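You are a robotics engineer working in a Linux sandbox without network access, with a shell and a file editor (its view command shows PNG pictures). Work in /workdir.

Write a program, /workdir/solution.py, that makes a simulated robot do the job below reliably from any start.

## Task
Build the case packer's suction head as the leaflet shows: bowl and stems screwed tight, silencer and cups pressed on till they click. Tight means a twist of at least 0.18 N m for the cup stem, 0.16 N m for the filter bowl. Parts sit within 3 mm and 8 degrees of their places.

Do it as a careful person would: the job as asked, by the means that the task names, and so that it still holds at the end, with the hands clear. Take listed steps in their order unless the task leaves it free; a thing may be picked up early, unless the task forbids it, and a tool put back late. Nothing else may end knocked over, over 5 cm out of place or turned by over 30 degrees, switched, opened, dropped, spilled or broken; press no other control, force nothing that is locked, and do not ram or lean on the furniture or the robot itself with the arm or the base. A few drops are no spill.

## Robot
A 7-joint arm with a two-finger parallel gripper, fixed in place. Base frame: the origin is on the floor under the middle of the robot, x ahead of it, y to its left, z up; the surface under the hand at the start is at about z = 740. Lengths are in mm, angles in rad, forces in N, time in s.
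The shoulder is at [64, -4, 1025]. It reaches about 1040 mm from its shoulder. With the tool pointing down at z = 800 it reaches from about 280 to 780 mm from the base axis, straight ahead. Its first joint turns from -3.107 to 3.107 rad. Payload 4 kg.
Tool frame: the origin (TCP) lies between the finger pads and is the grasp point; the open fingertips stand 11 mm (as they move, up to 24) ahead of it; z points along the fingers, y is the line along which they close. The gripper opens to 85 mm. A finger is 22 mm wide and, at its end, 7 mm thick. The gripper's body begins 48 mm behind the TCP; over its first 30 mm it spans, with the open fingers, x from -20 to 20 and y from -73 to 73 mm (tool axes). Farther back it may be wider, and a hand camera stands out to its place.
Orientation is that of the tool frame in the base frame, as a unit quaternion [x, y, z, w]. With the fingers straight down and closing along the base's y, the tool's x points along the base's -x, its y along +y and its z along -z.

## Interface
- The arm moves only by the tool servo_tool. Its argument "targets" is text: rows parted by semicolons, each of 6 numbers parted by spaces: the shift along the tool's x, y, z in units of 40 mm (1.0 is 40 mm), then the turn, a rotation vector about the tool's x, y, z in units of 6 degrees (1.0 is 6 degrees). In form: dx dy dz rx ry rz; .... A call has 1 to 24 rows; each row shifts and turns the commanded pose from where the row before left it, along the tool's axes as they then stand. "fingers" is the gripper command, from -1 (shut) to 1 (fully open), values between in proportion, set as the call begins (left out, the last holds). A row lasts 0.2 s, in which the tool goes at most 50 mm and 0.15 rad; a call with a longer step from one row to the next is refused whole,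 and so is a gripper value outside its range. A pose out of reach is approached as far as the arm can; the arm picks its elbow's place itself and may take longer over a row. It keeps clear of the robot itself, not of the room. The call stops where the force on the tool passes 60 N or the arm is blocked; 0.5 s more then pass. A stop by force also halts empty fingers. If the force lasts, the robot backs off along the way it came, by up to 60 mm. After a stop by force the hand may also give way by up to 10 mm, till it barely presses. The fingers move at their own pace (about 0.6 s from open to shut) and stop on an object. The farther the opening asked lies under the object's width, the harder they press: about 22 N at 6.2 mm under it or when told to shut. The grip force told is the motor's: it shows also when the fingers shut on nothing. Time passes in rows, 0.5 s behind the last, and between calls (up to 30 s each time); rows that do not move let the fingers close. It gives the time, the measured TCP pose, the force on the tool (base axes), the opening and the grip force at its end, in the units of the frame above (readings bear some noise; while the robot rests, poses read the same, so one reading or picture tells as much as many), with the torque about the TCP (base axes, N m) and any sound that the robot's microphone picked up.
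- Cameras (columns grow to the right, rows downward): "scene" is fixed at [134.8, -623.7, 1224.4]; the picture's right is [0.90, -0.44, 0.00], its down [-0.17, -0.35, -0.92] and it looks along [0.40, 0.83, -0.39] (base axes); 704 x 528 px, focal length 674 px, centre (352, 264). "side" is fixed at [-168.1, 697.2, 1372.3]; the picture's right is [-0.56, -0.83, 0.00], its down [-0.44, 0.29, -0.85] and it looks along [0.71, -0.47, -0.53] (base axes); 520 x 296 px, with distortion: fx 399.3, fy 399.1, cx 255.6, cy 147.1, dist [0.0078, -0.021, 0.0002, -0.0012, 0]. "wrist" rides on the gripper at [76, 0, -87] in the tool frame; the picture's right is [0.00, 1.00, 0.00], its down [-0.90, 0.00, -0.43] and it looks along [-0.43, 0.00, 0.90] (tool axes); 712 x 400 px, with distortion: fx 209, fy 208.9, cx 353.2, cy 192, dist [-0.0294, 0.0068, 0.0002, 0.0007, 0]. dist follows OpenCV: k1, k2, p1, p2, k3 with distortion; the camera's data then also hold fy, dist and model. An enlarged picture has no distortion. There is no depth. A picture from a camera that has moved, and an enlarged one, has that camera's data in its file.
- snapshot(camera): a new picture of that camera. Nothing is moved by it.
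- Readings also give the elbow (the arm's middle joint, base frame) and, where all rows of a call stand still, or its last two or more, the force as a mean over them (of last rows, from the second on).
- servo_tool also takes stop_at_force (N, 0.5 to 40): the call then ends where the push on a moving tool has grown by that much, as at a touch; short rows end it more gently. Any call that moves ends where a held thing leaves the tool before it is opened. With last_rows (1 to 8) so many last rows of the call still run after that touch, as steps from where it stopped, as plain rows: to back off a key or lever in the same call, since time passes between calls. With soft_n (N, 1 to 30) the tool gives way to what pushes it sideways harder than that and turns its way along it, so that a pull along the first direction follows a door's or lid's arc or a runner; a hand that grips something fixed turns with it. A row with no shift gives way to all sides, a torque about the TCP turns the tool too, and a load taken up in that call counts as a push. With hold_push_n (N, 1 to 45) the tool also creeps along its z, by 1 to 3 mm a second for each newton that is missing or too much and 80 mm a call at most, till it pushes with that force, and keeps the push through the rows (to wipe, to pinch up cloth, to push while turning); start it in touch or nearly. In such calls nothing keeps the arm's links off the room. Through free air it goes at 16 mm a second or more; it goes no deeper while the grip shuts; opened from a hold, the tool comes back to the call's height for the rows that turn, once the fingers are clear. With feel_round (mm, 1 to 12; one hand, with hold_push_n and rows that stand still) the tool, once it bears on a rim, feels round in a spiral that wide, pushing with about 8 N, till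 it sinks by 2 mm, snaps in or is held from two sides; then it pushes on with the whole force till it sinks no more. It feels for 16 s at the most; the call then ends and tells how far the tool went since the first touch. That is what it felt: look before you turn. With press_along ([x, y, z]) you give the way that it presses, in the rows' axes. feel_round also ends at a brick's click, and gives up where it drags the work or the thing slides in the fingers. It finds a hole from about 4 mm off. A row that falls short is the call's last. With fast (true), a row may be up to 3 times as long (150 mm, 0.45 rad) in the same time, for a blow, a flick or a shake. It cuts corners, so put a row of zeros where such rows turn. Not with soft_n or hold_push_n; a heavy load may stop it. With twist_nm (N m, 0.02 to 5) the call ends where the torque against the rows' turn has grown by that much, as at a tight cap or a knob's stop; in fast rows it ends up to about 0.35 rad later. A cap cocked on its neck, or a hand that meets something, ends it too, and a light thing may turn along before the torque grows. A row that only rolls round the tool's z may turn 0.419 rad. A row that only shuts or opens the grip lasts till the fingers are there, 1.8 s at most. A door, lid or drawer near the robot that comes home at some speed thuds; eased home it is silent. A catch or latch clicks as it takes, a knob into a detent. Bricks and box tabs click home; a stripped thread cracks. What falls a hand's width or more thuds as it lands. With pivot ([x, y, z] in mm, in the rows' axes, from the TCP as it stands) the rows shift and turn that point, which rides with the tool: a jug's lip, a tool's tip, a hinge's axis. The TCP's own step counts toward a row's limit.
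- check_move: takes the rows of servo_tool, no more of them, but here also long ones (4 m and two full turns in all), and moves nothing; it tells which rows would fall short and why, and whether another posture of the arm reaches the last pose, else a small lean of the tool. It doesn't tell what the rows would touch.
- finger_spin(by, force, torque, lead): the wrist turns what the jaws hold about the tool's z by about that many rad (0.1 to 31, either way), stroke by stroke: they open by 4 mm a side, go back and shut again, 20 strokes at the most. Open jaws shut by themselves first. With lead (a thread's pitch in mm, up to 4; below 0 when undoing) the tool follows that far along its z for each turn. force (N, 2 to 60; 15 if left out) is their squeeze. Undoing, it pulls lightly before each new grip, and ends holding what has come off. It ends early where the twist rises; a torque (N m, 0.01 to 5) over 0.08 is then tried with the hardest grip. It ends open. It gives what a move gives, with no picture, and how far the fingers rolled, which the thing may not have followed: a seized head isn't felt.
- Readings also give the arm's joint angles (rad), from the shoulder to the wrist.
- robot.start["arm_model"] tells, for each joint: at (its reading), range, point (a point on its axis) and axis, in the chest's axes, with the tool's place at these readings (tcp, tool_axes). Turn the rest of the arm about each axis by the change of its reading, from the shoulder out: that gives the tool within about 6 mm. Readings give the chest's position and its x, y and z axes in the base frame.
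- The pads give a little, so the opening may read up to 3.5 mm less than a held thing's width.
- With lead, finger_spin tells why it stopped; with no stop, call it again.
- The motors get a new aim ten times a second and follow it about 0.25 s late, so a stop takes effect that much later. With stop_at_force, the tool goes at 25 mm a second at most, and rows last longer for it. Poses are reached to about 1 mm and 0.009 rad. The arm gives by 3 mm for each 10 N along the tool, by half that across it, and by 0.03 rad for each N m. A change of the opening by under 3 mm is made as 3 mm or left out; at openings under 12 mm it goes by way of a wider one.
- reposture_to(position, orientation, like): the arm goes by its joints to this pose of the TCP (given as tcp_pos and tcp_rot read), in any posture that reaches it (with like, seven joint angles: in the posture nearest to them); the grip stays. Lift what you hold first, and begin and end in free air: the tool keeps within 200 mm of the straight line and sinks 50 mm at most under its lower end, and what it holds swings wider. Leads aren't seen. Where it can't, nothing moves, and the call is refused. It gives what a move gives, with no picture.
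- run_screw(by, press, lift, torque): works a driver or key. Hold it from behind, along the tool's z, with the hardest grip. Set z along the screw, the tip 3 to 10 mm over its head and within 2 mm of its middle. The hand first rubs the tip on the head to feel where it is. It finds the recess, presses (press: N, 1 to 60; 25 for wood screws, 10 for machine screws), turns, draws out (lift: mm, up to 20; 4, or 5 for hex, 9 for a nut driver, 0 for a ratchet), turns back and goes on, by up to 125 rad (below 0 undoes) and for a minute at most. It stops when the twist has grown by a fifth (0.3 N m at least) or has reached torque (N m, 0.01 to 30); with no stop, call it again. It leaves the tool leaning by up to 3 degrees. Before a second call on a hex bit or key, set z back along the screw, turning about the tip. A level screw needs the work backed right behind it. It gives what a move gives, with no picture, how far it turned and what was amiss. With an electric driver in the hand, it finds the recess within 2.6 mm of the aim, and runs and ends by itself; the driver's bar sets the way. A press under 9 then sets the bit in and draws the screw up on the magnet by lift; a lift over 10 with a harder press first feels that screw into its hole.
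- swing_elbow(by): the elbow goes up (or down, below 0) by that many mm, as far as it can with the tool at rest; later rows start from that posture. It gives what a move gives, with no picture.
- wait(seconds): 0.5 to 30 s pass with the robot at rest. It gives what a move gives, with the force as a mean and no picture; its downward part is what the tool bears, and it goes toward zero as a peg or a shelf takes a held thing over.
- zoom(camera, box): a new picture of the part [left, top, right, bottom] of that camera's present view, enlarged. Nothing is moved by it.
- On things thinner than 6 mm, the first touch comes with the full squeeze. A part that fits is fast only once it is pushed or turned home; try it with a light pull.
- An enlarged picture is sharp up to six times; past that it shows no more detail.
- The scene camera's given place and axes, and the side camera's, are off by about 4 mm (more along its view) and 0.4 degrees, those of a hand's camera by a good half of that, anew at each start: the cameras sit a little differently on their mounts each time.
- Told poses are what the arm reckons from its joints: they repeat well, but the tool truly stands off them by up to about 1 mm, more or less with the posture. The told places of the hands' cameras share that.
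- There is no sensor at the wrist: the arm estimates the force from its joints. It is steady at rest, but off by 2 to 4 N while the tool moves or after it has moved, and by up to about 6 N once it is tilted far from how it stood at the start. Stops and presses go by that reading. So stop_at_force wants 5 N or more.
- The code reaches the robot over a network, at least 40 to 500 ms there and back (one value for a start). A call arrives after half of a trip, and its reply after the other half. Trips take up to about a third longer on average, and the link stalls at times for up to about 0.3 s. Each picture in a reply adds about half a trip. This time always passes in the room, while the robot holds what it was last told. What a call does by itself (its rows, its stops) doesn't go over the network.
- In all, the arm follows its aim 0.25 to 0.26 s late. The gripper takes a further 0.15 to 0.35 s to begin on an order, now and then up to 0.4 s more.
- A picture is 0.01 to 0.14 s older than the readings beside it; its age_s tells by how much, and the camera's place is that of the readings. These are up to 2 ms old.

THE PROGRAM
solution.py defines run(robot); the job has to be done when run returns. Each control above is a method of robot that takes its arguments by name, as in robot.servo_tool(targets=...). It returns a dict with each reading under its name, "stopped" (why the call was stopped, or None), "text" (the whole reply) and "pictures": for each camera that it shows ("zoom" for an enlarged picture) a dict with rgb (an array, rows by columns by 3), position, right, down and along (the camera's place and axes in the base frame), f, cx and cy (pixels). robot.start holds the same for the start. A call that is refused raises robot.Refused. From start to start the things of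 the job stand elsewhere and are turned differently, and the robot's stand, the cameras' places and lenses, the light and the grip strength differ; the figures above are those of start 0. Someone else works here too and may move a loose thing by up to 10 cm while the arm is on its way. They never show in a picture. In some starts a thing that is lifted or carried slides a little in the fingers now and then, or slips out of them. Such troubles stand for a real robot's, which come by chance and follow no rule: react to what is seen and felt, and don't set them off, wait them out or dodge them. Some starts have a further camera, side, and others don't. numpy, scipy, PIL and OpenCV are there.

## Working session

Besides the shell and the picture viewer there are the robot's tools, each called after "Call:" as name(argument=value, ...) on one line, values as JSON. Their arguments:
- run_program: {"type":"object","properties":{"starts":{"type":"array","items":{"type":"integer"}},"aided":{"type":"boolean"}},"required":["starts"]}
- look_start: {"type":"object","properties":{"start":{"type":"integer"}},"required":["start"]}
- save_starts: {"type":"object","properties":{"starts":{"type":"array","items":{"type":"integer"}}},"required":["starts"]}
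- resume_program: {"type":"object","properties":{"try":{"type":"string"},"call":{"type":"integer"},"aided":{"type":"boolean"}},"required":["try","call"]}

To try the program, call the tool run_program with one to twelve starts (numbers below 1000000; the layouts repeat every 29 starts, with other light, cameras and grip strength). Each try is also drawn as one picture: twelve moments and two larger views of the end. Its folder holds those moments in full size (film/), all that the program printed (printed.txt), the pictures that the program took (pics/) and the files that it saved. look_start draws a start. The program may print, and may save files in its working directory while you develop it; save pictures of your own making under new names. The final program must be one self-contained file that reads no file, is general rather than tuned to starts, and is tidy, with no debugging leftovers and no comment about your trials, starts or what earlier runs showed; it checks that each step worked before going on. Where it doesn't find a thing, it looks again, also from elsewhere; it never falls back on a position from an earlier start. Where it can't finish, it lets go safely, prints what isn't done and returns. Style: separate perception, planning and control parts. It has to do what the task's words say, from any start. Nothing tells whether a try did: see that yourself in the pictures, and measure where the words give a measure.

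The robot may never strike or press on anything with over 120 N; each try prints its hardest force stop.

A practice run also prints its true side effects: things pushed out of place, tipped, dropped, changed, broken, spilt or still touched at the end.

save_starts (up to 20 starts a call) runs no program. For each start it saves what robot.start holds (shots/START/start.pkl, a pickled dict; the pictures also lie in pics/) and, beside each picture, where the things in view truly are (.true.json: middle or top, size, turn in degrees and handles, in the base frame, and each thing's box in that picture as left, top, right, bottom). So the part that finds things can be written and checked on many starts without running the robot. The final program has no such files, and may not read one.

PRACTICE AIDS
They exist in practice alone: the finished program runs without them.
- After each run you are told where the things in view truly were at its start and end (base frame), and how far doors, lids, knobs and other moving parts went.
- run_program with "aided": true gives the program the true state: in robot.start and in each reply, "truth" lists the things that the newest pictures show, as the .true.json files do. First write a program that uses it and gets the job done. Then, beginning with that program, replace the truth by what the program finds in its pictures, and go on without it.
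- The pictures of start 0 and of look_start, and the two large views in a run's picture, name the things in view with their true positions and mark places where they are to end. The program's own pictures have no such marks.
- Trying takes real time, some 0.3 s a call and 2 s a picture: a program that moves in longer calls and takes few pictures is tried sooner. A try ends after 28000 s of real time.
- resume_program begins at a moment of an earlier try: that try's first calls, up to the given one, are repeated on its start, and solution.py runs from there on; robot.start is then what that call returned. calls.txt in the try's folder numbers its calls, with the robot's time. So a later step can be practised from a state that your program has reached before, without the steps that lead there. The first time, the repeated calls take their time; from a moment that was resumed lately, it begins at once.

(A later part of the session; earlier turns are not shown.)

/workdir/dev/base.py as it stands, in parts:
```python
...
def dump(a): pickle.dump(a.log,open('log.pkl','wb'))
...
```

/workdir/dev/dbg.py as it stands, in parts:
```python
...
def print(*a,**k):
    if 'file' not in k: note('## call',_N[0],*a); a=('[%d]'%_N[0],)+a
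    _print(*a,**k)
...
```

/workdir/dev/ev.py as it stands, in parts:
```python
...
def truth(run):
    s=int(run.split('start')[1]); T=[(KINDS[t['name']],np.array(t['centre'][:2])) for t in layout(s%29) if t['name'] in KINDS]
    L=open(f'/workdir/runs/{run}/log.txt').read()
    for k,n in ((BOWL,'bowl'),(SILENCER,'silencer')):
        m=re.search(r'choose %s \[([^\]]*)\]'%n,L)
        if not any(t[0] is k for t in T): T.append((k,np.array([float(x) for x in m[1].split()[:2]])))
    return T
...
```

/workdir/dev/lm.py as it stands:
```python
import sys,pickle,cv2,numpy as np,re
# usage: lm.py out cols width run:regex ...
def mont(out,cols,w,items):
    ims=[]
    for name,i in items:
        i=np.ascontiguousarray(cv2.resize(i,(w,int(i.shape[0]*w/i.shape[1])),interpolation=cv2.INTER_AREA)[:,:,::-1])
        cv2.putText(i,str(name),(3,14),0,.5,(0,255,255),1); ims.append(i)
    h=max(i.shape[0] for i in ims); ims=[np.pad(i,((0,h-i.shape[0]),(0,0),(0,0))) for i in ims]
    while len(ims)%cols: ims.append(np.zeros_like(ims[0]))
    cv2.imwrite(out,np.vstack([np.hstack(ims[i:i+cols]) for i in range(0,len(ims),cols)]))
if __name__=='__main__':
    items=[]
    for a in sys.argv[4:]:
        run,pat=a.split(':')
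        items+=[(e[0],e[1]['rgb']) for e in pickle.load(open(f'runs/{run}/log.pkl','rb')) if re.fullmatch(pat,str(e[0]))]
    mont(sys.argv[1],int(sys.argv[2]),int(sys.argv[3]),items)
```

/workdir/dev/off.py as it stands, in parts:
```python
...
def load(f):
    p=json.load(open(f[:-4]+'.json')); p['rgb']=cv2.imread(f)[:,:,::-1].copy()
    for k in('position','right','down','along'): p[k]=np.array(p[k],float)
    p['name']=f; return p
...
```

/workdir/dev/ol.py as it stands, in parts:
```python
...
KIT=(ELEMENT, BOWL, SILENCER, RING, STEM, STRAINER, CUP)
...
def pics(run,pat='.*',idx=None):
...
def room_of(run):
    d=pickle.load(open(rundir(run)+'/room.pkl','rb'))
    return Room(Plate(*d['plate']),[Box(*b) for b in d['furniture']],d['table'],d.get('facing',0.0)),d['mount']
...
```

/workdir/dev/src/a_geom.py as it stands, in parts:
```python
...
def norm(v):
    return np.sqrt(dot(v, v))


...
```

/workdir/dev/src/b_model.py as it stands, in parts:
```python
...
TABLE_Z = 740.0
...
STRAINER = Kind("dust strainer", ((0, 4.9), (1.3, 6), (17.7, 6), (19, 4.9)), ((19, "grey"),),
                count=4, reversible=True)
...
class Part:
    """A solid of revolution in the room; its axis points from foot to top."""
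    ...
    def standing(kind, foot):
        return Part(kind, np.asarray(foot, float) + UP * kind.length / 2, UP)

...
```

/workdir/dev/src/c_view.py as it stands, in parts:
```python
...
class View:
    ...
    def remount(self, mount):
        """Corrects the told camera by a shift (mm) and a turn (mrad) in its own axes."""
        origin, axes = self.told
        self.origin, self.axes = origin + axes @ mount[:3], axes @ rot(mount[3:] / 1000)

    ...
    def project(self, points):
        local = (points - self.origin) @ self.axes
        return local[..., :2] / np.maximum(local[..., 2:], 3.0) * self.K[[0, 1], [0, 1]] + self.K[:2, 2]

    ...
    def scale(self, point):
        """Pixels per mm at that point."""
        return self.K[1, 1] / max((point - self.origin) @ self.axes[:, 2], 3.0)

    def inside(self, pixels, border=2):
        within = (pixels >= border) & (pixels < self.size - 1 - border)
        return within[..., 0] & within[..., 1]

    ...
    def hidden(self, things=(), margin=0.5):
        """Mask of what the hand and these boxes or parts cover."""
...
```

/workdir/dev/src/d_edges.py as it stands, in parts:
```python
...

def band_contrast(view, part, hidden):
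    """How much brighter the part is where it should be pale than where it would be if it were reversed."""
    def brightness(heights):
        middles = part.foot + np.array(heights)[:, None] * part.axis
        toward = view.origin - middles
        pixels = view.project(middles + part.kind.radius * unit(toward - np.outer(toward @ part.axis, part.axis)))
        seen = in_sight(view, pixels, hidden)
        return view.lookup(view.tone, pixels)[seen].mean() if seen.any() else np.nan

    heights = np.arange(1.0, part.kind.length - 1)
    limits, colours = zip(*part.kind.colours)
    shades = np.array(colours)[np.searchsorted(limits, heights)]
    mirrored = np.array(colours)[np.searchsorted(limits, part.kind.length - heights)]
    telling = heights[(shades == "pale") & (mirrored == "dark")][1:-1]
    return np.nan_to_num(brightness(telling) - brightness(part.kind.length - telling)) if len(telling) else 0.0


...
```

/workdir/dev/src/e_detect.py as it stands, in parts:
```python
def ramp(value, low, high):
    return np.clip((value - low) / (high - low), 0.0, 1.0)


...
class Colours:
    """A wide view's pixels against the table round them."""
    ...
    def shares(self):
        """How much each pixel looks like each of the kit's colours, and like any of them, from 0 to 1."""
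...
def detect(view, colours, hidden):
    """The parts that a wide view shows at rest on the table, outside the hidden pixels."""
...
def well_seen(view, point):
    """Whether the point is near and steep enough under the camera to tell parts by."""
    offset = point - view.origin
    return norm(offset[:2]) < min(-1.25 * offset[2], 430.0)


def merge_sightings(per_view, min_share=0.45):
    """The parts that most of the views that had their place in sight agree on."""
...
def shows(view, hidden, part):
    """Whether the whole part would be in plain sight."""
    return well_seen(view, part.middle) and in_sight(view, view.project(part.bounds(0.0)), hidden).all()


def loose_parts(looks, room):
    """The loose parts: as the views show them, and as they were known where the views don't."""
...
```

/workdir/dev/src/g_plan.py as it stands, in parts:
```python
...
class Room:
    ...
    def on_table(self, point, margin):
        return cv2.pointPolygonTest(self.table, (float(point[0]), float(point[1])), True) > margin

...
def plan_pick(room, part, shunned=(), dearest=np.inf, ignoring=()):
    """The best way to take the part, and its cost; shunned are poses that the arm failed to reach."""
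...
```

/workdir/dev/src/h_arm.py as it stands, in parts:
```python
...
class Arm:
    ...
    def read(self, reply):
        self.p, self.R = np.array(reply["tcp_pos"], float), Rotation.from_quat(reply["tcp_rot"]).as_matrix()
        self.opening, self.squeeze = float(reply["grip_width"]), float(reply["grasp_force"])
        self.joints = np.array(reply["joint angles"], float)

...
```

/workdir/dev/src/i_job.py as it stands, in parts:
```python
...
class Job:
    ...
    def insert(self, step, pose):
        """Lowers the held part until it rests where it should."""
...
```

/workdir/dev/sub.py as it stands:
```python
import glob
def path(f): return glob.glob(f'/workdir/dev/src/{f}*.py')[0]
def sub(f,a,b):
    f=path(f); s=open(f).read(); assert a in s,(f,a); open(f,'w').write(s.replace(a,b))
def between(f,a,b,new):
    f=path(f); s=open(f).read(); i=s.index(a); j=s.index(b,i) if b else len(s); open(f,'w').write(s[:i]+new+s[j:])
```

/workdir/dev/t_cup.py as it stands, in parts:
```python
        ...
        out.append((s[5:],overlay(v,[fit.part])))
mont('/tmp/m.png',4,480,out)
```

View /workdir/runs/034_start28/film.png

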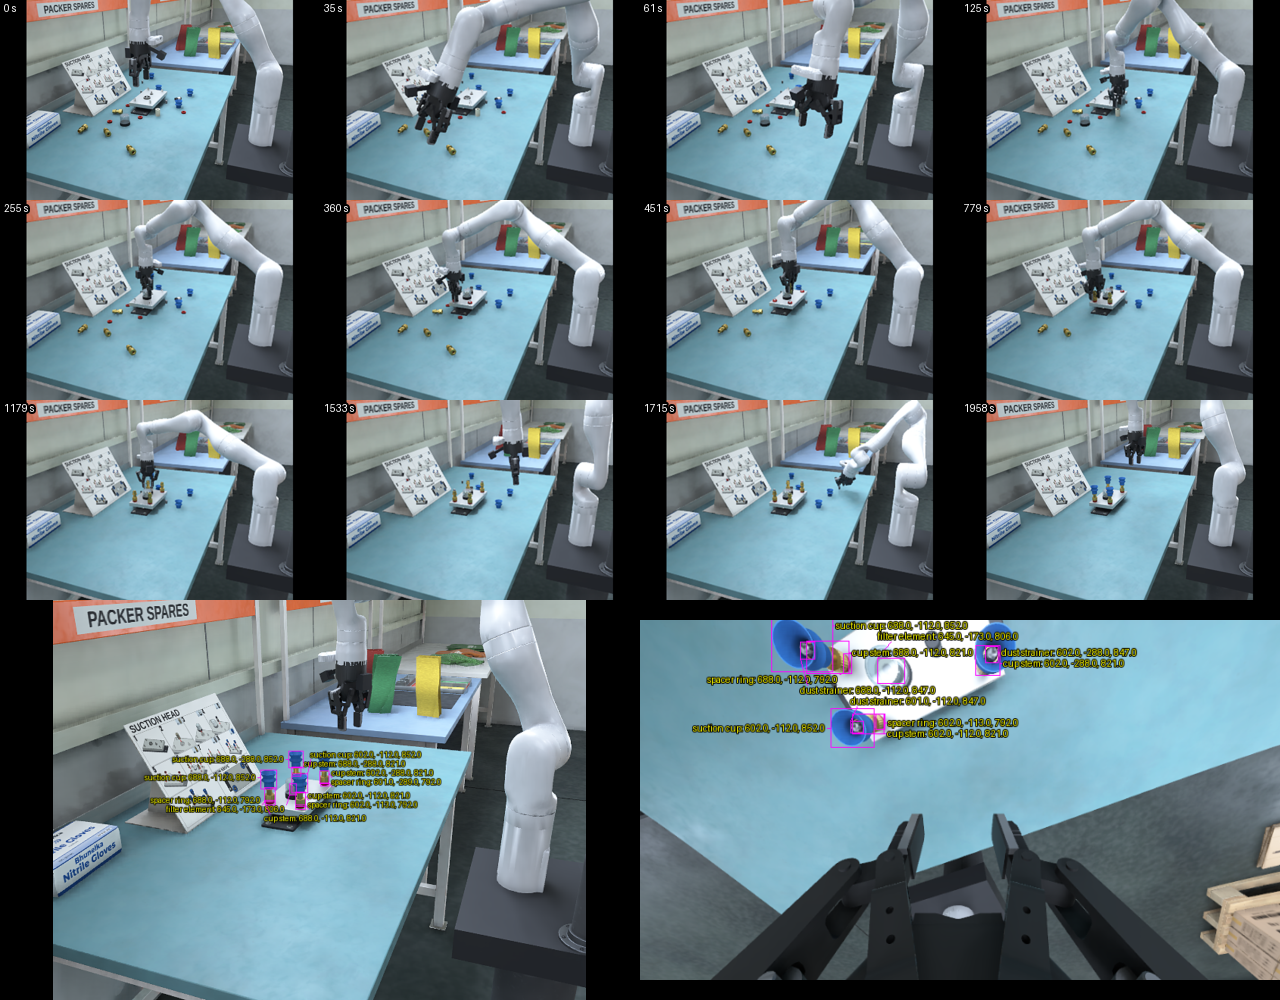

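```bash
cd /workdir; grep -n "update_parts\|table_direction" runs/034_start28/log.txt | cut -c1-900 | sed 's/  */ /g'; cat > /tmp/t3.py <<'E'
exec(open('/workdir/dev/ol.py').read())
for run in sys.argv[1:]:
    room,_=room_of(run); print(run,np.degrees(room.facing).round(),room.table.astype(int).tolist(),[(b.middle.round().tolist(),b.half.round().tolist()) for b in room.furniture[3:]])
E
python3 /tmp/t3.py 034_start28 034_start57 034_start26 034_start55
```

```text
4: table_direction 4 (0.2s)
7: table_direction -1 (0.5s)
10: table_direction -1 (0.5s)
91: update_parts cup [ 481. -217. 760.] up; element [550. -85. 758.] up; ring [739. 64. 744.] up; ring [ 436. -158. 744.] up; ring [ 746. -140. 744.] up; cup [ 669. -407. 760.] up; stem [689. 170. 753.] yaw-40; stem [528. 261. 753.] yaw-40; ring [620. -27. 744.] up; cup [ 468. -404. 760.] up; stem [807. 184. 753.] yaw100; strainer [ 563. -248. 750.] up; stem [752. -36. 753.] yaw20; silencer [ 515. -314. 749.] yaw-120; cup [ 810. -633. 760.] up; bowl [659. 57. 765.] up; strainer [ 756. -338. 750.] up; element [957. 178. 758.] up; silencer [ 580. -236. 749.] yaw-100 (81.5s)
748: update_parts cup [ 481. -216. 760.] up; cup [ 469. -402. 759.] up; cup [ 669. -406. 760.] up; bowl [235. 288. 765.] up; cup [ 811. -633. 760.] up; strainer [ 730. -251. 750.] up; silencer [ 580. -236. 749.] yaw-100 (10.1s)
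828: update_parts cup [ 481. -217. 760.] up; cup [ 469. -403. 760.] up; cup [ 669. -406. 759.] up; bowl [234. 289. 765.] up; cup [ 812. -633. 760.] up; silencer [ 580. -236. 749.] yaw-100 (7.8s)
956: update_parts cup [ 481. -216. 760.] up; cup [ 669. -406. 760.] up; strainer [ 249. -155. 746.] yaw60; strainer [249. 37. 746.] yaw80; strainer [253. 123. 746.] yaw100; cup [ 470. -402. 760.] up; strainer [250. 267. 746.] yaw80; strainer [ 251. -254. 746.] yaw100; element [957. 176. 758.] up; bowl [238. 229. 765.] up; cup [ 812. -634. 760.] up; strainer [252. -31. 746.] yaw80; strainer [253. 11. 746.] yaw100; silencer [ 580. -236. 749.] yaw-100 (9.2s)
967: update_parts cup [ 481. -216. 760.] up; strainer [250. -24. 750.] up; cup [ 669. -406. 760.] up; cup [ 470. -402. 760.] up; strainer [250. 267. 746.] yaw80; element [957. 176. 758.] up; bowl [238. 229. 765.] up; cup [ 812. -634. 760.] up; silencer [ 580. -236. 749.] yaw-100 (0.9s)
977: update_parts cup [ 482. -216. 760.] up; silencer [249. 96. 759.] up; strainer [253. 73. 750.] up; cup [ 669. -406. 760.] up; cup [ 470. -402. 760.] up; element [957. 176. 758.] up; cup [ 812. -634. 760.] up; silencer [ 580. -236. 749.] yaw-100 (0.7s)
987: update_parts cup [ 669. -406. 760.] up; cup [ 470. -402. 760.] up; element [957. 176. 758.] up; cup [ 812. -634. 760.] up; silencer [ 580. -236. 749.] yaw-100 (0.9s)
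1023: update_parts cup [ 481. -216. 759.] up; cup [ 469. -403. 760.] up; cup [ 669. -407. 759.] up; bowl [236. 289. 765.] up; cup [ 811. -632. 760.] up; silencer [ 580. -236. 749.] yaw-100 (6.2s)
1151: update_parts cup [ 481. -216. 759.] up; cup [ 670. -407. 760.] up; strainer [ 250. -155. 746.] yaw80; strainer [252. 125. 750.] up; cup [ 468. -403. 760.] up; strainer [250. 269. 746.] yaw80; strainer [ 251. -250. 746.] yaw100; cup [ 814. -634. 760.] up; element [960. 175. 758.] up; bowl [237. 230. 765.] up; strainer [253. -28. 746.] yaw80; strainer [253. 13. 746.] yaw120; strainer [ 830. -518. 750.] up; silencer [ 580. -236. 749.] yaw-100 (8.4s)
1161: update_parts cup [ 482. -216. 760.] up; strainer [250. -26. 750.] up; cup [ 670. -407. 760.] up; cup [ 468. -403. 760.] up; strainer [250. 269. 746.] yaw80; cup [ 814. -634. 760.] up; element [960. 175. 758.] up; bowl [237. 230. 765.] up; strainer [ 830. -518. 750.] up; silencer [ 580. -236. 749.] yaw-100 (0.8s)
1171: update_parts cup [ 482. -215. 760.] up; silencer [249. 95. 759.] up; cup [ 670. -407. 760.] up; cup [ 468. -403. 760.] up; cup [ 814. -634. 760.] up; element [960. 175. 758.] up; strainer [ 830. -518. 750.] up; silencer [ 580. -236. 749.] yaw-100 (0.7s)
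034_start28 -1.0 [[676, 504], [1064, 500], [1068, 496], [1080, 440], [1132, 156], [1132, 84], [1128, -492], [908, -828], [904, -832], [896, -836], [740, -892], [684, -896], [264, -896], [260, -888], [220, 236], [220, 272], [256, 496], [260, 500], [292, 504]] [([1046.0, 312.0, 790.0], [113.0, 103.0, 50.0])]
034_start57 -1.0 [[680, 504], [1064, 500], [1076, 496], [1092, 440], [1096, -60], [1096, -96], [1084, -536], [908, -828], [904, -832], [896, -836], [740, -900], [264, -900], [260, -896], [256, -728], [252, -532], [252, -176], [260, 492], [268, 500], [632, 504]] [([1030.0, 283.0, 790.0], [106.0, 137.0, 50.0])]
034_start26 -45.0 [[728, 332], [1128, -68], [1156, -104], [1156, -188], [1060, -476], [1052, -496], [1028, -524], [432, -1120], [384, -1156], [240, -1156], [224, -1144], [188, -1112], [120, -1048], [-220, -708], [-268, -656], [-268, -628], [-196, -552], [40, -316], [512, 152], [704, 332]] [([1060.0, -340.0, 790.0], [138.0, 87.0, 50.0])]
034_start55 -45.0 [[728, 336], [1116, -40], [1148, -80], [1156, -92], [1156, -188], [1076, -472], [1044, -512], [704, -856], [412, -1148], [404, -1152], [308, -1156], [240, -1156], [224, -1148], [120, -1052], [88, -1020], [-224, -704], [-268, -656], [-268, -628], [432, 72], [700, 336]] [([1060.0, -343.0, 790.0], [115.0, 88.0, 50.0])]
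```

```bash
cd /workdir; cat > /tmp/t4.py <<'E'
exec(open('/workdir/dev/ol.py').read())
run=sys.argv[1]; pts=eval(sys.argv[2])
room,mount=room_of(run)
vs=pics(run,'overview|search_table')
ims=[]
for P in pts:
  part=Part.standing(STRAINER,np.array([*P,TABLE_Z]))
  for v in vs:
    v.remount(mount)
    px=v.project(part.middle)
    if not v.inside(px,5) or not well_seen(v,part.middle): continue
    c=Colours(v); hidden=c.hand|v.hidden(room.fixed,3.5)
    if not shows(v,hidden,part): continue
    found=[s for s in detect(v,c,hidden) if norm((s.part.middle-part.middle)[:2])<15]
    u,w=px.astype(int); sh,some=c.shares()
    pad=lambda a:np.pad(a,[(24,24),(24,24)]+[(0,0)]*(a.ndim-2))[w:w+48,u:u+48]
    m=v.hidden([part],-1.0)
    print(P,v.i,'scale %.2f'%v.scale(part.middle),'rgb',v.rgb[m].mean(0).round(),'table',np.median(pad(v.rgb).reshape(-1,3),0),'contrast',c.contrast[:,m].astype(float).mean(1),'some %.2f'%some[m].mean(),[(s.part.kind.name,round(s.quality,2)) for s in found])
    im=np.hstack([pad(v.rgb),np.dstack([pad((some*255).astype('u1'))]*3)]); im=cv2.resize(im,None,fx=2.5,fy=2.5,interpolation=cv2.INTER_NEAREST); cv2.putText(im,str(v.i),(2,12),0,.45,(255,0,0)); ims.append(im)
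ims+=[np.zeros_like(ims[0])]*(-len(ims)%5)
cv2.imwrite('/tmp/m.png',np.vstack([np.hstack(ims[i:i+5]) for i in range(0,len(ims),5)])[...,::-1])
E
python3 /tmp/t4.py 034_start28 "[(831,-519),(730,-251)]"
```

```text
(831, -519) 8 scale 0.59 rgb [61. 70. 76.] table [114. 163. 179.] contrast [ 0.21 -0.01 -1.07] some 0.91 []
(831, -519) 9 scale 0.59 rgb [70. 81. 88.] table [136. 188. 206.] contrast [ 0.21 -0.02 -1.04] some 0.87 [('dust strainer', np.float64(0.33))]
(831, -519) 10 scale 0.59 rgb [64. 76. 82.] table [127. 177. 194.] contrast [ 0.21 -0.03 -1.01] some 0.83 []
(831, -519) 28 scale 0.57 rgb [65. 75. 80.] table [122. 169. 185.] contrast [ 0.24 -0.03 -1.  ] some 0.87 []
(831, -519) 29 scale 0.57 rgb [69. 80. 87.] table [127. 179. 196.] contrast [ 0.21 -0.01 -1.02] some 0.89 []
(831, -519) 133 scale 0.57 rgb [70. 81. 88.] table [131. 184. 202.] contrast [ 0.21 -0.01 -1.02] some 0.89 []
(831, -519) 134 scale 0.57 rgb [64. 74. 80.] table [122. 168. 185.] contrast [ 0.23 -0.03 -1.  ] some 0.85 []
(831, -519) 156 scale 0.57 rgb [70. 81. 88.] table [130. 183. 200.] contrast [ 0.21 -0.01 -1.02] some 0.89 []
(831, -519) 157 scale 0.57 rgb [61. 71. 76.] table [119. 165. 181.] contrast [ 0.23 -0.03 -1.02] some 0.87 []
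(831, -519) 174 scale 0.59 rgb [59. 71. 77.] table [121. 169. 185.] contrast [ 0.21 -0.02 -1.04] some 0.83 []
(831, -519) 175 scale 0.59 rgb [64. 75. 81.] table [126. 177. 194.] contrast [ 0.2  -0.01 -1.07] some 0.88 []
(831, -519) 199 scale 0.57 rgb [65. 74. 80.] table [125. 174. 190.] contrast [ 0.23 -0.03 -1.02] some 0.87 []
(831, -519) 200 scale 0.57 rgb [63. 73. 80.] table [120. 169. 186.] contrast [ 0.21 -0.01 -1.03] some 0.89 []
(831, -519) 214 scale 0.59 rgb [58. 70. 76.] table [122. 170. 186.] contrast [ 0.21 -0.02 -1.06] some 0.83 []
(831, -519) 215 scale 0.59 rgb [60. 71. 77.] table [120. 168. 185.] contrast [ 0.2  -0.01 -1.07] some 0.88 [('dust strainer', np.float64(0.26))]
(730, -251) 10 scale 0.60 rgb [64. 76. 82.] table [141. 189. 207.] contrast [ 0.21 -0.03 -1.01] some 0.83 []
(730, -251) 11 scale 0.61 rgb [59. 69. 74.] table [128. 177. 194.] contrast [ 0.23 -0.03 -1.05] some 0.85 []
(730, -251) 27 scale 0.61 rgb [63. 72. 77.] table [130.  178.  194.5] contrast [ 0.24 -0.03 -0.98] some 0.87 []
(730, -251) 28 scale 0.61 rgb [65. 75. 80.] table [130. 175. 192.] contrast [ 0.24 -0.03 -1.  ] some 0.87 [('dust strainer', np.float64(0.42))]
(730, -251) 134 scale 0.61 rgb [64. 74. 80.] table [129. 173. 190.] contrast [ 0.23 -0.03 -1.  ] some 0.86 [('dust strainer', np.float64(0.37))]
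(730, -251) 135 scale 0.62 rgb [60. 69. 73.] table [125. 172. 188.] contrast [ 0.24 -0.04 -1.  ] some 0.87 []
(730, -251) 157 scale 0.61 rgb [61. 71. 76.] table [127. 172. 189.] contrast [ 0.23 -0.03 -1.02] some 0.87 []
(730, -251) 158 scale 0.62 rgb [65. 75. 79.] table [136. 188. 205.] contrast [ 0.24 -0.04 -1.  ] some 0.87 []
(730, -251) 173 scale 0.61 rgb [57. 67. 73.] table [129. 178. 195.] contrast [ 0.23 -0.03 -1.06] some 0.85 []
(730, -251) 174 scale 0.60 rgb [59. 71. 77.] table [135. 180. 197.] contrast [ 0.21 -0.02 -1.04] some 0.82 []
(730, -251) 198 scale 0.62 rgb [58. 66. 71.] table [121.5 169.  185. ] contrast [ 0.24 -0.04 -1.01] some 0.87 []
(730, -251) 199 scale 0.61 rgb [65. 74. 80.] table [134. 179. 197.] contrast [ 0.23 -0.03 -1.02] some 0.87 []
(730, -251) 213 scale 0.61 rgb [55. 66. 71.] table [125. 173. 190.] contrast [ 0.22 -0.03 -1.06] some 0.84 []
(730, -251) 214 scale 0.60 rgb [58. 70. 76.] table [136. 181. 198.] contrast [ 0.21 -0.02 -1.06] some 0.83 []
```

View /tmp/m.png

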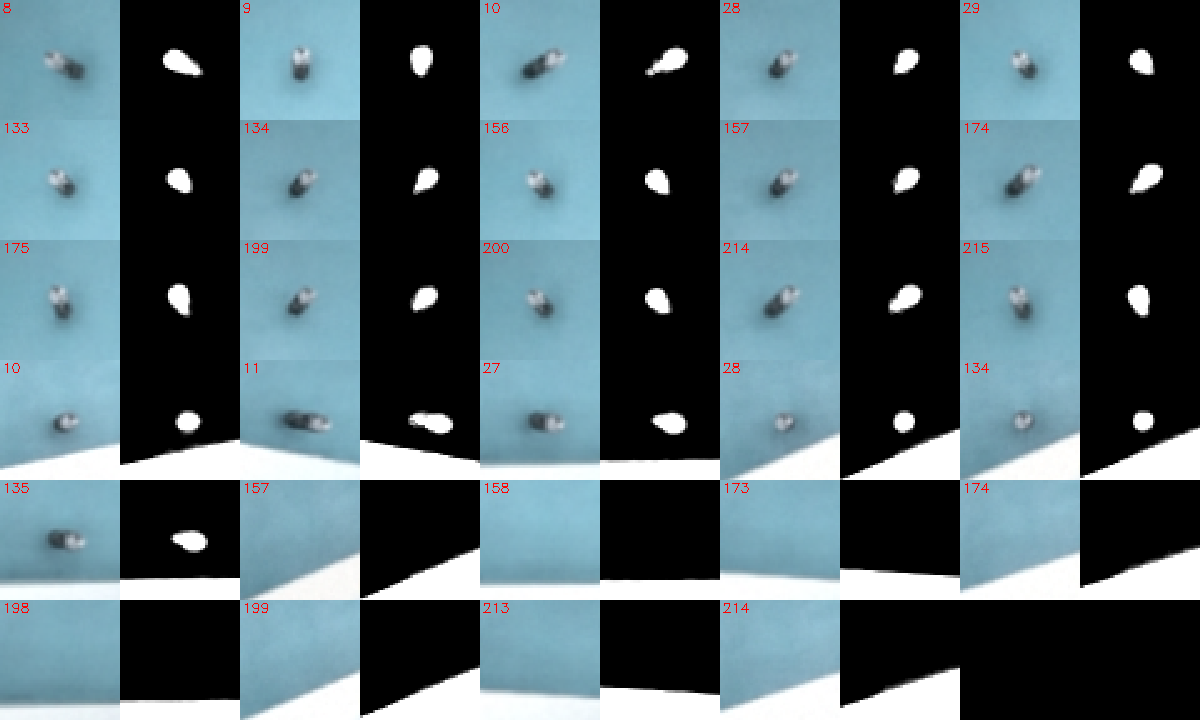

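```bash
cd /workdir; cat > /tmp/t5.py <<'E'
import glob,re,collections
want=dict(element=1,bowl=1,silencer=1,ring=4,stem=4,strainer=4,cup=4)
for r in sorted(sum((glob.glob(f'/workdir/runs/{p}_start*/log.txt') for p in('027','029','030','031','034')),[])):
    L=open(r).read().split('\n')
    l=next(x for x in L if 'update_parts' in x)
    c=collections.Counter(re.findall(r'(\w+) \[',l))
    d={k:c[k]-n for k,n in want.items() if c[k]!=n}
    n=sum('snapshot' in x and ('search_table' in x or ('choose' in x and 'look_from' in x)) for x in L)
    if d or n: print(r.split('/')[-2],d,'search views',n)
E
python3 /tmp/t5.py; ls runs | grep -E "^0(27|29|30|31|34)" | wc -l
```

```text
027_start18 {'strainer': 2} search views 0
027_start29 {'strainer': 1} search views 0
027_start8 {'strainer': -1} search views 0
029_start39 {'element': 1} search views 0
029_start41 {'bowl': 3} search views 0
029_start42 {'strainer': 1} search views 0
029_start45 {'strainer': 1} search views 0
030_start59 {'bowl': 2} search views 0
030_start61 {'element': 5, 'bowl': 1, 'silencer': 1} search views 0
030_start64 {'bowl': 1, 'strainer': 3} search views 0
031_start45 {'strainer': 1} search views 0
031_start61 {'silencer': 1} search views 0
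031_start62 {} search views 32
031_start72 {} search views 16
034_start27 {'strainer': 1} search views 0
034_start28 {'element': 1, 'silencer': 1, 'strainer': -2} search views 70
034_start51 {} search views 16
034_start52 {} search views 16
034_start53 {} search views 16
60
```

```bash
cd /workdir; cat > dev/truth.py <<'E'
# all 19 start places per layout: the truth files, completed by what most logs found
import glob,json,re,collections,pickle,numpy as np
T=collections.defaultdict(list)
for s in range(29):
    for f in glob.glob(f'/workdir/shots/{s}/pics/*.true.json'):
        for t in json.load(open(f))['things']:
            k=t['name'].split()[-1]; p=np.array(t['centre'][:2])
            if k in('element','bowl','silencer','ring','stem','strainer','cup') and not any(k==a and np.linalg.norm(p-b)<8 for a,b in T[s]): T[s].append((k,p))
want=dict(element=1,bowl=1,silencer=1,ring=4,stem=4,strainer=4,cup=4)
for r in sorted(sum((glob.glob(f'/workdir/runs/{p}_start*/log.txt') for p in('027','029','030','031','034')),[])):
    s=int(r.split('start')[1].split('/')[0])%29
    l=next(x for x in open(r) if 'update_parts' in x)
    F=[(k,np.array([float(x) for x in v.split()[:2]])) for k,v in re.findall(r'(\w+) \[([^]]*)\]',l)]
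    for k,n in want.items():
        if sum(a==k for a,_ in F)==n:
            for a,p in F:
                if a==k and sum(b==k for b,_ in T[s])<n and not any(b==k and np.linalg.norm(p-q)<15 for b,q in T[s]): T[s].append((k,p))
for s in range(29):
    c=collections.Counter(k for k,_ in T[s]); d={k:c[k]-n for k,n in want.items() if c[k]!=n}
    if d: print(s,d)
pickle.dump(dict(T),open('/workdir/dev/truth.pkl','wb'))
E
python3 dev/truth.py
cat > dev/bench.py <<'E'
# bench.py out.pkl [patch.py]: sightings of the first survey in every logged run
exec(open('/workdir/dev/ol.py').read())
from multiprocessing import Pool
if len(sys.argv)>2: exec(open(sys.argv[2]).read())
T=pickle.load(open('/workdir/dev/truth.pkl','rb'))
def one(run):
    room,mount=room_of(run); truth=T[int(run.split('start')[1])%29]
    vs=pics(run,'^look<overview|overview'); vs=[v for v in vs if 'face_table' not in v.e['name']][:27]
    per=[]
    for v in vs:
        v.remount(mount); c=Colours(v); hidden=c.hand|v.hidden(room.fixed,3.5)
        per.append((v,hidden,[s for s in detect(v,c,hidden) if room.on_table(s.part.middle,10)]))
    parts=merge_sightings(per)
    name=lambda p:p.kind.name.split()[-1]
    rec=[]
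    for k,p in truth:
        kind=next(x for x in KIT if x.name.endswith(k)); part=Part.standing(kind,np.array([*p,TABLE_Z]))
        q=[max([s.quality for s in f if name(s.part)==k and norm(s.part.middle[:2]-p)<14],default=0) for v,h,f in per if shows(v,h,part)]
        rec.append((k,p,q,any(name(x)==k and norm(x.middle[:2]-p)<10 for x in parts)))
    ph=[(name(x),x.middle[:2].round(),i) for i,x in enumerate(parts) if not any(name(x)==k and norm(x.middle[:2]-p)<10 for k,p in truth)]
    return run,rec,ph
if __name__=='__main__':
    runs=sorted(d.split('/')[-2] for p in('027','029','030','031','034') for d in glob.glob(f'/workdir/runs/{p}*/pics.pkl'))
    pickle.dump(Pool(2).map(one,runs,1),open(sys.argv[1],'wb'))
E
cat > dev/bshow.py <<'E'
import pickle,sys,numpy as np
R=pickle.load(open(sys.argv[1],'rb'))
for k in('element','bowl','silencer','ring','stem','strainer','cup'):
    X=[(np.mean(np.array(q)>0) if q else np.nan,np.mean([x for x in q if x>0] or [0]),run,p.round(),len(q),ok) for run,rec,_ in R for a,p,q,ok in rec if a==k]
    sh=np.array([x[0] for x in X]); qq=np.array([x[1] for x in X])
    print(k,'n',len(X),'missed',[(x[2],x[3].tolist()) for x in X if not x[5]],'share pct',np.nanpercentile(sh,[0,2,10,50]).round(2),'quality pct',np.percentile(qq,[0,2,10,50]).round(2),'min views',min(x[4] for x in X))
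    if '-v' in sys.argv:
        for x in sorted((x for x in X if x[0]<.7),key=lambda x:x[0])[:8]: print('     %.2f q %.2f'%x[:2],*x[2:])
print('phantoms',sum(len(ph) for *_,ph in R))
for run,_,ph in R:
    if ph: print('  ',run,' '.join('%s%s#%d'%(k,p.astype(int).tolist(),i) for k,p,i in ph))
E
time python3 dev/bench.py /tmp/b0.pkl; python3 dev/bshow.py /tmp/b0.pkl -v
```

```text
element n 60 missed [] share pct [0.67 0.84 0.86 1.  ] quality pct [0.71 0.73 0.75 0.84] min views 3
     0.67 q 0.74 030_start46 [685. 209.] 3 True
bowl n 60 missed [] share pct [0.5  0.76 0.83 1.  ] quality pct [0.44 0.49 0.53 0.68] min views 1
     0.50 q 0.75 034_start54 [703. -17.] 2 True
silencer n 60 missed [] share pct [0.86 0.91 1.   1.  ] quality pct [0.43 0.44 0.48 0.55] min views 4
ring n 240 missed [] share pct [0.78 0.85 0.89 1.  ] quality pct [0.   0.57 0.67 0.76] min views 0
stem n 240 missed [] share pct [0.4 0.6 1.  1. ] quality pct [0.36 0.43 0.52 0.67] min views 2
     0.40 q 0.49 027_start18 [606. 175.] 5 True
     0.50 q 0.44 027_start15 [449. 114.] 8 True
     0.50 q 0.41 029_start45 [ 426. -115.] 8 True
     0.50 q 0.41 031_start45 [ 426. -115.] 8 True
     0.60 q 0.53 027_start15 [635. 105.] 5 True
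     0.60 q 0.44 034_start52 [474. 524.] 5 True
     0.67 q 0.70 029_start43 [691. 100.] 3 True
strainer n 240 missed [('034_start28', [831.0, -519.0]), ('034_start28', [730.0, -253.0])] share pct [0.2  0.65 0.83 1.  ] quality pct [0.29 0.35 0.45 0.65] min views 1
     0.20 q 0.33 034_start28 [ 831. -519.] 5 False
     0.25 q 0.42 034_start28 [ 730. -253.] 4 False
     0.57 q 0.29 027_start8 [ 510. -316.] 7 True
     0.57 q 0.68 029_start45 [ 518. -204.] 7 True
     0.60 q 0.41 034_start52 [457.  79.] 10 True
     0.67 q 0.36 034_start53 [392.  35.] 9 True
cup n 240 missed [] share pct [0.67 0.75 0.86 1.  ] quality pct [0.   0.76 0.79 0.86] min views 0
     0.67 q 0.89 029_start47 [ 670. -399.] 6 True
     0.67 q 0.89 031_start76 [ 670. -399.] 6 True
     0.67 q 0.74 034_start28 [ 670. -408.] 6 True
     0.67 q 0.90 034_start57 [ 670. -408.] 6 True
phantoms 24
   027_start18 strainer[889, 296]#19 strainer[888, 324]#20
   027_start29 strainer[1046, 33]#19
   029_start39 element[891, 682]#19
   029_start41 bowl[1064, -327]#19 bowl[1074, 254]#20 bowl[1066, -264]#21
   029_start42 strainer[1096, 237]#19
   029_start45 strainer[762, 47]#19
   030_start59 bowl[1109, 158]#19 bowl[1113, 205]#20
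   030_start61 element[890, 371]#18 element[900, 193]#20 element[907, 164]#21 bowl[898, 393]#22 silencer[535, -189]#23
   030_start64 strainer[1051, -368]#19 bowl[1056, -270]#20 strainer[1046, -304]#21
   031_start45 strainer[1049, -455]#19
   031_start61 silencer[534, -193]#19
   031_start69 strainer[1051, 231]#19
   034_start28 element[957, 178]#17 silencer[580, -236]#18
real	6m26.756s
user	12m10.105s
sys	0m24.988s
```

```bash
cd /workdir; cat > /tmp/t6.py <<'E'
exec(open('/workdir/dev/ol.py').read())
T=pickle.load(open('/workdir/dev/truth.pkl','rb'))
ims=[]
for run in ('034_start28','027_start8','034_start53','030_start61','031_start72','034_start55'):
    room,mount=room_of(run); n=0
    vs=[v for v in pics(run,'overview',idx=range(14)) if 'face_table' not in v.e['name']]
    for v in vs[1::3]:
        v.remount(mount); c=Colours(v); hidden=c.hand|v.hidden(room.fixed,3.5); sh,some=c.shares()
        for k,p in T[int(run.split('start')[1])%29]:
            part=Part.standing(STRAINER,np.array([*p,TABLE_Z]))
            if k!='strainer' or not shows(v,hidden,part) or n>=2: continue
            n+=1; u,w=v.project(part.middle).astype(int)
            cr=lambda a:np.pad(a,[(12,12),(12,12)]+[(0,0)]*(a.ndim-2))[w:w+24,u:u+24]
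            g=lambda a:np.dstack([cr(np.clip(a*255,0,255).astype('u1'))]*3)
            light=c.contrast[2].astype(float); warm=c.contrast[0].astype(float)
            im=np.hstack([cr(v.rgb),g(v.hidden([part],0.0)*1.),g(sh['grey']),g(sh['dark']),g(-light/1.5),g(warm/.4)])
            im=cv2.resize(im,None,fx=4,fy=4,interpolation=cv2.INTER_NEAREST); cv2.putText(im,run[-8:],(2,10),0,.35,(255,0,0)); ims.append(im)
ims+=[np.zeros_like(ims[0])]*(-len(ims)%2)
cv2.imwrite('/tmp/m.png',np.vstack([np.hstack(ims[i:i+2]) for i in range(0,len(ims),2)])[...,::-1])
E
python3 /tmp/t6.py
```

```text
(no output)
```

View /tmp/m.png

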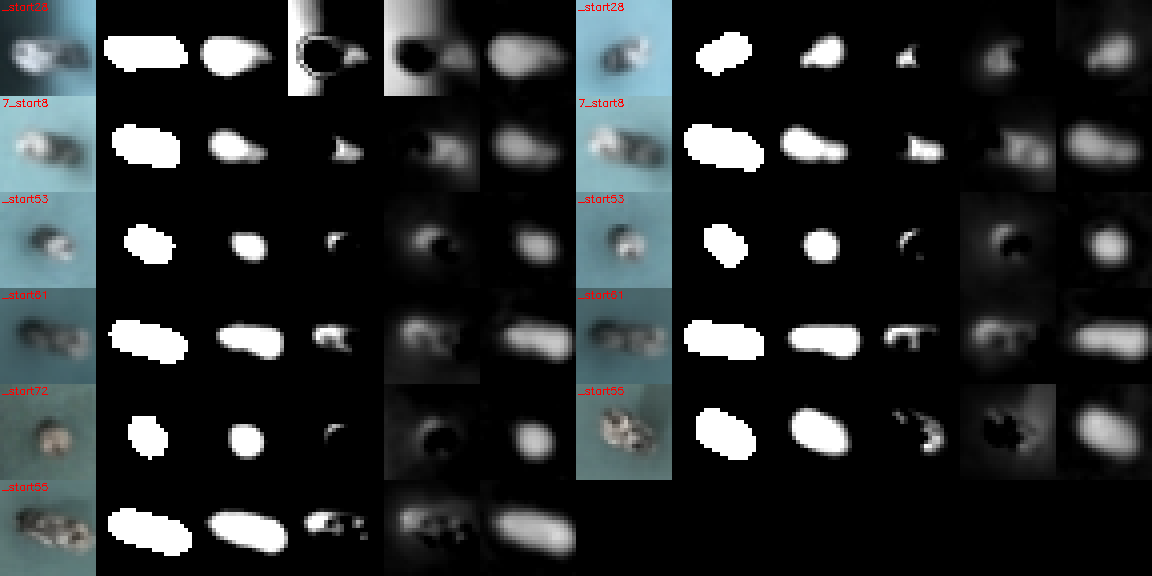

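```bash
cd /workdir; python3 - <<'E'
import sys; sys.path.insert(0,'dev')
from sub import sub
sub('e','''        shares = {"red": red, "brass": brass, "blue": blue, "grey": grey,
''','''        mirroring = ramp(warm, 0.01, 0.06) * ramp(-light, 0.15, 0.4) * cv2.dilate(grey, np.ones((7, 7), np.uint8))
        shares = {"red": red, "brass": brass, "blue": blue, "steel": np.maximum(grey, mirroring * uncoloured),
''')
sub('b','"grey"','"steel"')
E
grep -n '"grey"\|"steel"' dev/src/*.py; time python3 dev/bench.py /tmp/b1.pkl; python3 dev/bshow.py /tmp/b1.pkl -v
```

```text
dev/src/b_model.py:59:STRAINER = Kind("dust strainer", ((0, 4.9), (1.3, 6), (17.7, 6), (19, 4.9)), ((19, "steel"),),
dev/src/b_model.py:64:STUD = Kind("stud", ((0, 5), (17, 5), (18, 4)), ((18, "steel"),))
dev/src/b_model.py:65:COLLAR = Kind("collar", ((0, 18.2), (8, 18.2)), ((8, "steel"),), ((8, 14.7),))
dev/src/b_model.py:66:PIN = Kind("post", ((0, 5), (19, 5), (20, 4)), ((20, "steel"),))
dev/src/b_model.py:67:HEX_NIPPLE = Kind("nipple", ((0, 8), (5, 8), (5, 4), (19, 4), (20, 3)), ((20, "steel"),))
dev/src/e_detect.py:41:        shares = {"red": red, "brass": brass, "blue": blue, "steel": np.maximum(grey, mirroring * uncoloured),
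element n 60 missed [('029_start42', [735.0, -56.0])] share pct [0.   0.06 0.85 1.  ] quality pct [0.   0.12 0.75 0.84] min views 3
     0.00 q 0.00 029_start42 [735. -56.] 3 False
     0.00 q 0.00 030_start46 [685. 209.] 3 True
     0.33 q 0.81 031_start71 [735. -56.] 3 True
bowl n 60 missed [] share pct [0.5  0.76 0.83 1.  ] quality pct [0.45 0.5  0.55 0.7 ] min views 1
     0.50 q 0.79 034_start54 [703. -17.] 2 True
silencer n 60 missed [] share pct [0.86 1.   1.   1.  ] quality pct [0.46 0.47 0.52 0.6 ] min views 4
ring n 240 missed [] share pct [0.78 0.85 0.89 1.  ] quality pct [0.   0.58 0.67 0.76] min views 0
stem n 240 missed [] share pct [0.4  0.62 1.   1.  ] quality pct [0.36 0.43 0.52 0.67] min views 2
     0.40 q 0.50 027_start18 [606. 175.] 5 True
     0.50 q 0.45 027_start15 [449. 114.] 8 True
     0.60 q 0.53 027_start15 [635. 105.] 5 True
     0.60 q 0.44 034_start52 [474. 524.] 5 True
     0.62 q 0.38 029_start45 [ 426. -115.] 8 True
     0.62 q 0.39 031_start45 [ 426. -115.] 8 True
     0.67 q 0.71 029_start43 [691. 100.] 3 True
strainer n 240 missed [] share pct [0.71 0.85 0.88 1.  ] quality pct [0.53 0.56 0.69 0.83] min views 1
cup n 240 missed [] share pct [0.67 0.75 0.86 1.  ] quality pct [0.   0.76 0.79 0.86] min views 0
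     0.67 q 0.89 029_start47 [ 670. -399.] 6 True
     0.67 q 0.89 031_start76 [ 670. -399.] 6 True
     0.67 q 0.74 034_start28 [ 670. -408.] 6 True
     0.67 q 0.90 034_start57 [ 670. -408.] 6 True
phantoms 37
   027_start18 strainer[889, 281]#19 strainer[887, 321]#20
   027_start29 strainer[1044, 34]#19
   027_start30 element[1091, 207]#19
   029_start39 element[891, 682]#19
   029_start41 bowl[1064, -327]#19 bowl[1074, 254]#20 bowl[1066, -264]#21
   029_start42 strainer[719, -43]#18 strainer[721, -64]#19 strainer[1092, -357]#20 strainer[1095, 239]#21
   030_start46 strainer[672, 199]#19 strainer[672, 218]#20 strainer[1042, -332]#21
   030_start59 bowl[1109, 158]#19 bowl[1113, 205]#20
   030_start61 element[890, 371]#19 element[900, 192]#20 element[907, 164]#21 bowl[898, 393]#22 silencer[535, -189]#23
   030_start62 strainer[662, 61]#19
   030_start64 strainer[1051, -368]#19 bowl[1053, -271]#20 strainer[1043, -305]#21
   030_start68 strainer[531, 4]#19
   031_start45 strainer[1047, -455]#19
   031_start61 silencer[534, -193]#19
   031_start62 strainer[663, 61]#19
   031_start69 strainer[1044, -317]#19
   031_start71 strainer[719, -62]#19 strainer[717, -42]#20 strainer[719, 76]#21
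   034_start28 element[955, 178]#19 silencer[580, -236]#20
   034_start55 strainer[1084, -26]#19
real	6m35.304s
user	12m31.096s
sys	0m22.330s
```

```bash
cd /workdir; python3 - <<'E'
import sys; sys.path.insert(0,'dev')
from sub import sub
sub('e','''        mirroring = ramp(warm, 0.01, 0.06) * ramp(-light, 0.15, 0.4) * cv2.dilate(grey, np.ones((7, 7), np.uint8))
        shares = {"red": red, "brass": brass, "blue": blue, "steel": np.maximum(grey, mirroring * uncoloured),
''','''        shares = {"red": red, "brass": brass, "blue": blue, "grey": grey,
''')
sub('e','''        return shares, np.maximum.reduce(list(shares.values()))
''','''        mirrors_table = ramp(warm, 0.01, 0.06) * ramp(-light, 0.15, 0.4) * cv2.dilate(grey, np.ones((7, 7), np.uint8))
        steel = np.maximum(grey, mirrors_table * uncoloured)
        return {**shares, "steel": steel}, np.maximum.reduce(list(shares.values()))
''')
E
time python3 dev/bench.py /tmp/b2.pkl; python3 dev/bshow.py /tmp/b2.pkl -v
```

```text
element n 60 missed [] share pct [0.67 0.84 0.86 1.  ] quality pct [0.71 0.73 0.75 0.84] min views 3
     0.67 q 0.74 030_start46 [685. 209.] 3 True
bowl n 60 missed [] share pct [0.5  0.76 0.83 1.  ] quality pct [0.44 0.49 0.53 0.68] min views 1
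     0.50 q 0.75 034_start54 [703. -17.] 2 True
silencer n 60 missed [] share pct [0.86 0.91 1.   1.  ] quality pct [0.43 0.44 0.48 0.55] min views 4
ring n 240 missed [] share pct [0.78 0.85 0.89 1.  ] quality pct [0.   0.57 0.67 0.76] min views 0
stem n 240 missed [] share pct [0.4 0.6 1.  1. ] quality pct [0.36 0.43 0.52 0.67] min views 2
     0.40 q 0.49 027_start18 [606. 175.] 5 True
     0.50 q 0.44 027_start15 [449. 114.] 8 True
     0.50 q 0.41 029_start45 [ 426. -115.] 8 True
     0.50 q 0.41 031_start45 [ 426. -115.] 8 True
     0.60 q 0.53 027_start15 [635. 105.] 5 True
     0.60 q 0.44 034_start52 [474. 524.] 5 True
     0.67 q 0.70 029_start43 [691. 100.] 3 True
strainer n 240 missed [] share pct [0.8  0.83 0.88 1.  ] quality pct [0.46 0.49 0.63 0.79] min views 1
cup n 240 missed [] share pct [0.67 0.75 0.86 1.  ] quality pct [0.   0.76 0.79 0.86] min views 0
     0.67 q 0.89 029_start47 [ 670. -399.] 6 True
     0.67 q 0.89 031_start76 [ 670. -399.] 6 True
     0.67 q 0.74 034_start28 [ 670. -408.] 6 True
     0.67 q 0.90 034_start57 [ 670. -408.] 6 True
phantoms 32
   027_start18 strainer[888, 295]#19 strainer[887, 321]#20
   027_start29 strainer[1046, 33]#19
   029_start39 element[891, 682]#19
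   029_start41 bowl[1064, -327]#19 bowl[1074, 254]#20 bowl[1066, -264]#21
   029_start42 strainer[721, -62]#19 strainer[1095, 239]#20
   029_start45 strainer[760, 44]#19
   030_start46 strainer[667, 202]#19 strainer[1043, -330]#20
   030_start59 bowl[1109, 158]#19 bowl[1113, 205]#20
   030_start61 element[890, 371]#19 element[900, 193]#20 element[907, 164]#21 bowl[898, 393]#22 silencer[535, -189]#23
   030_start62 strainer[662, 61]#19
   030_start64 strainer[1051, -368]#19 bowl[1056, -270]#20 strainer[1045, -452]#21 strainer[1044, -303]#22
   031_start45 strainer[1047, -455]#19
   031_start61 silencer[534, -193]#19
   031_start69 strainer[1051, 231]#19 strainer[1044, -317]#20
   031_start71 strainer[720, -56]#19
   034_start28 element[957, 178]#19 silencer[580, -236]#20
   034_start53 strainer[524, 66]#19
real	6m12.239s
user	11m44.335s
sys	0m23.759s
```

```bash
cd /workdir; python3 - <<'E'
import sys; sys.path.insert(0,'dev')
from sub import sub
sub('e','< max(anchor.kind.radius, 14) for s, _ in pool]','< max(anchor.kind.radius + 6, 14) for s, _ in pool]')
E
cat > /tmp/t7.py <<'E'
exec(open('/workdir/dev/ol.py').read())
from multiprocessing import Pool
def one(run):
    room,mount=room_of(run)
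    vs=[v for v in pics(run,'overview') if 'face_table' not in v.e['name']][:27]
    for v in vs: v.remount(mount)
    parts=loose_parts([(v,Colours(v)) for v in vs],room); out=[run]
    for ph in parts[19:]:
        for p in parts[:19]:
            if norm(ph.middle-p.middle)<70:
                r=[]
                for L in (parts[:19],parts):
                    room.loose=L; k,c=plan_pick(room,p); r.append('%.1f'%c)
                out.append('%s %s near phantom %s d=%.0f cost %s'%(p.kind.name,p.middle.round(),ph.middle.round(),norm((ph.middle-p.middle)[:2]),r))
    return out
for o in Pool(2).map(one,['029_start42','030_start46','030_start62','031_start71','034_start53','029_start45','034_start28','030_start61']): print(*o,sep='\n   ')
E
python3 /tmp/t7.py
```

```text
029_start42
030_start46
   filter element [685. 210. 758.] near phantom [667. 202. 750.] d=19 cost ['0.1', '0.1']
030_start62
   spacer ring [680.  68. 744.] near phantom [662.  61. 746.] d=20 cost ['6.3', '6.3']
031_start71
   filter element [736. -53. 758.] near phantom [718. -51. 746.] d=18 cost ['0.0', '0.0']
034_start53
   cup stem [498.  79. 753.] near phantom [524.  66. 750.] d=30 cost ['11.0', '11.0']
029_start45
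034_start28
   dust strainer [ 564. -247.  750.] near phantom [ 580. -236.  749.] d=19 cost ['4.7', '7.2']
030_start61
```

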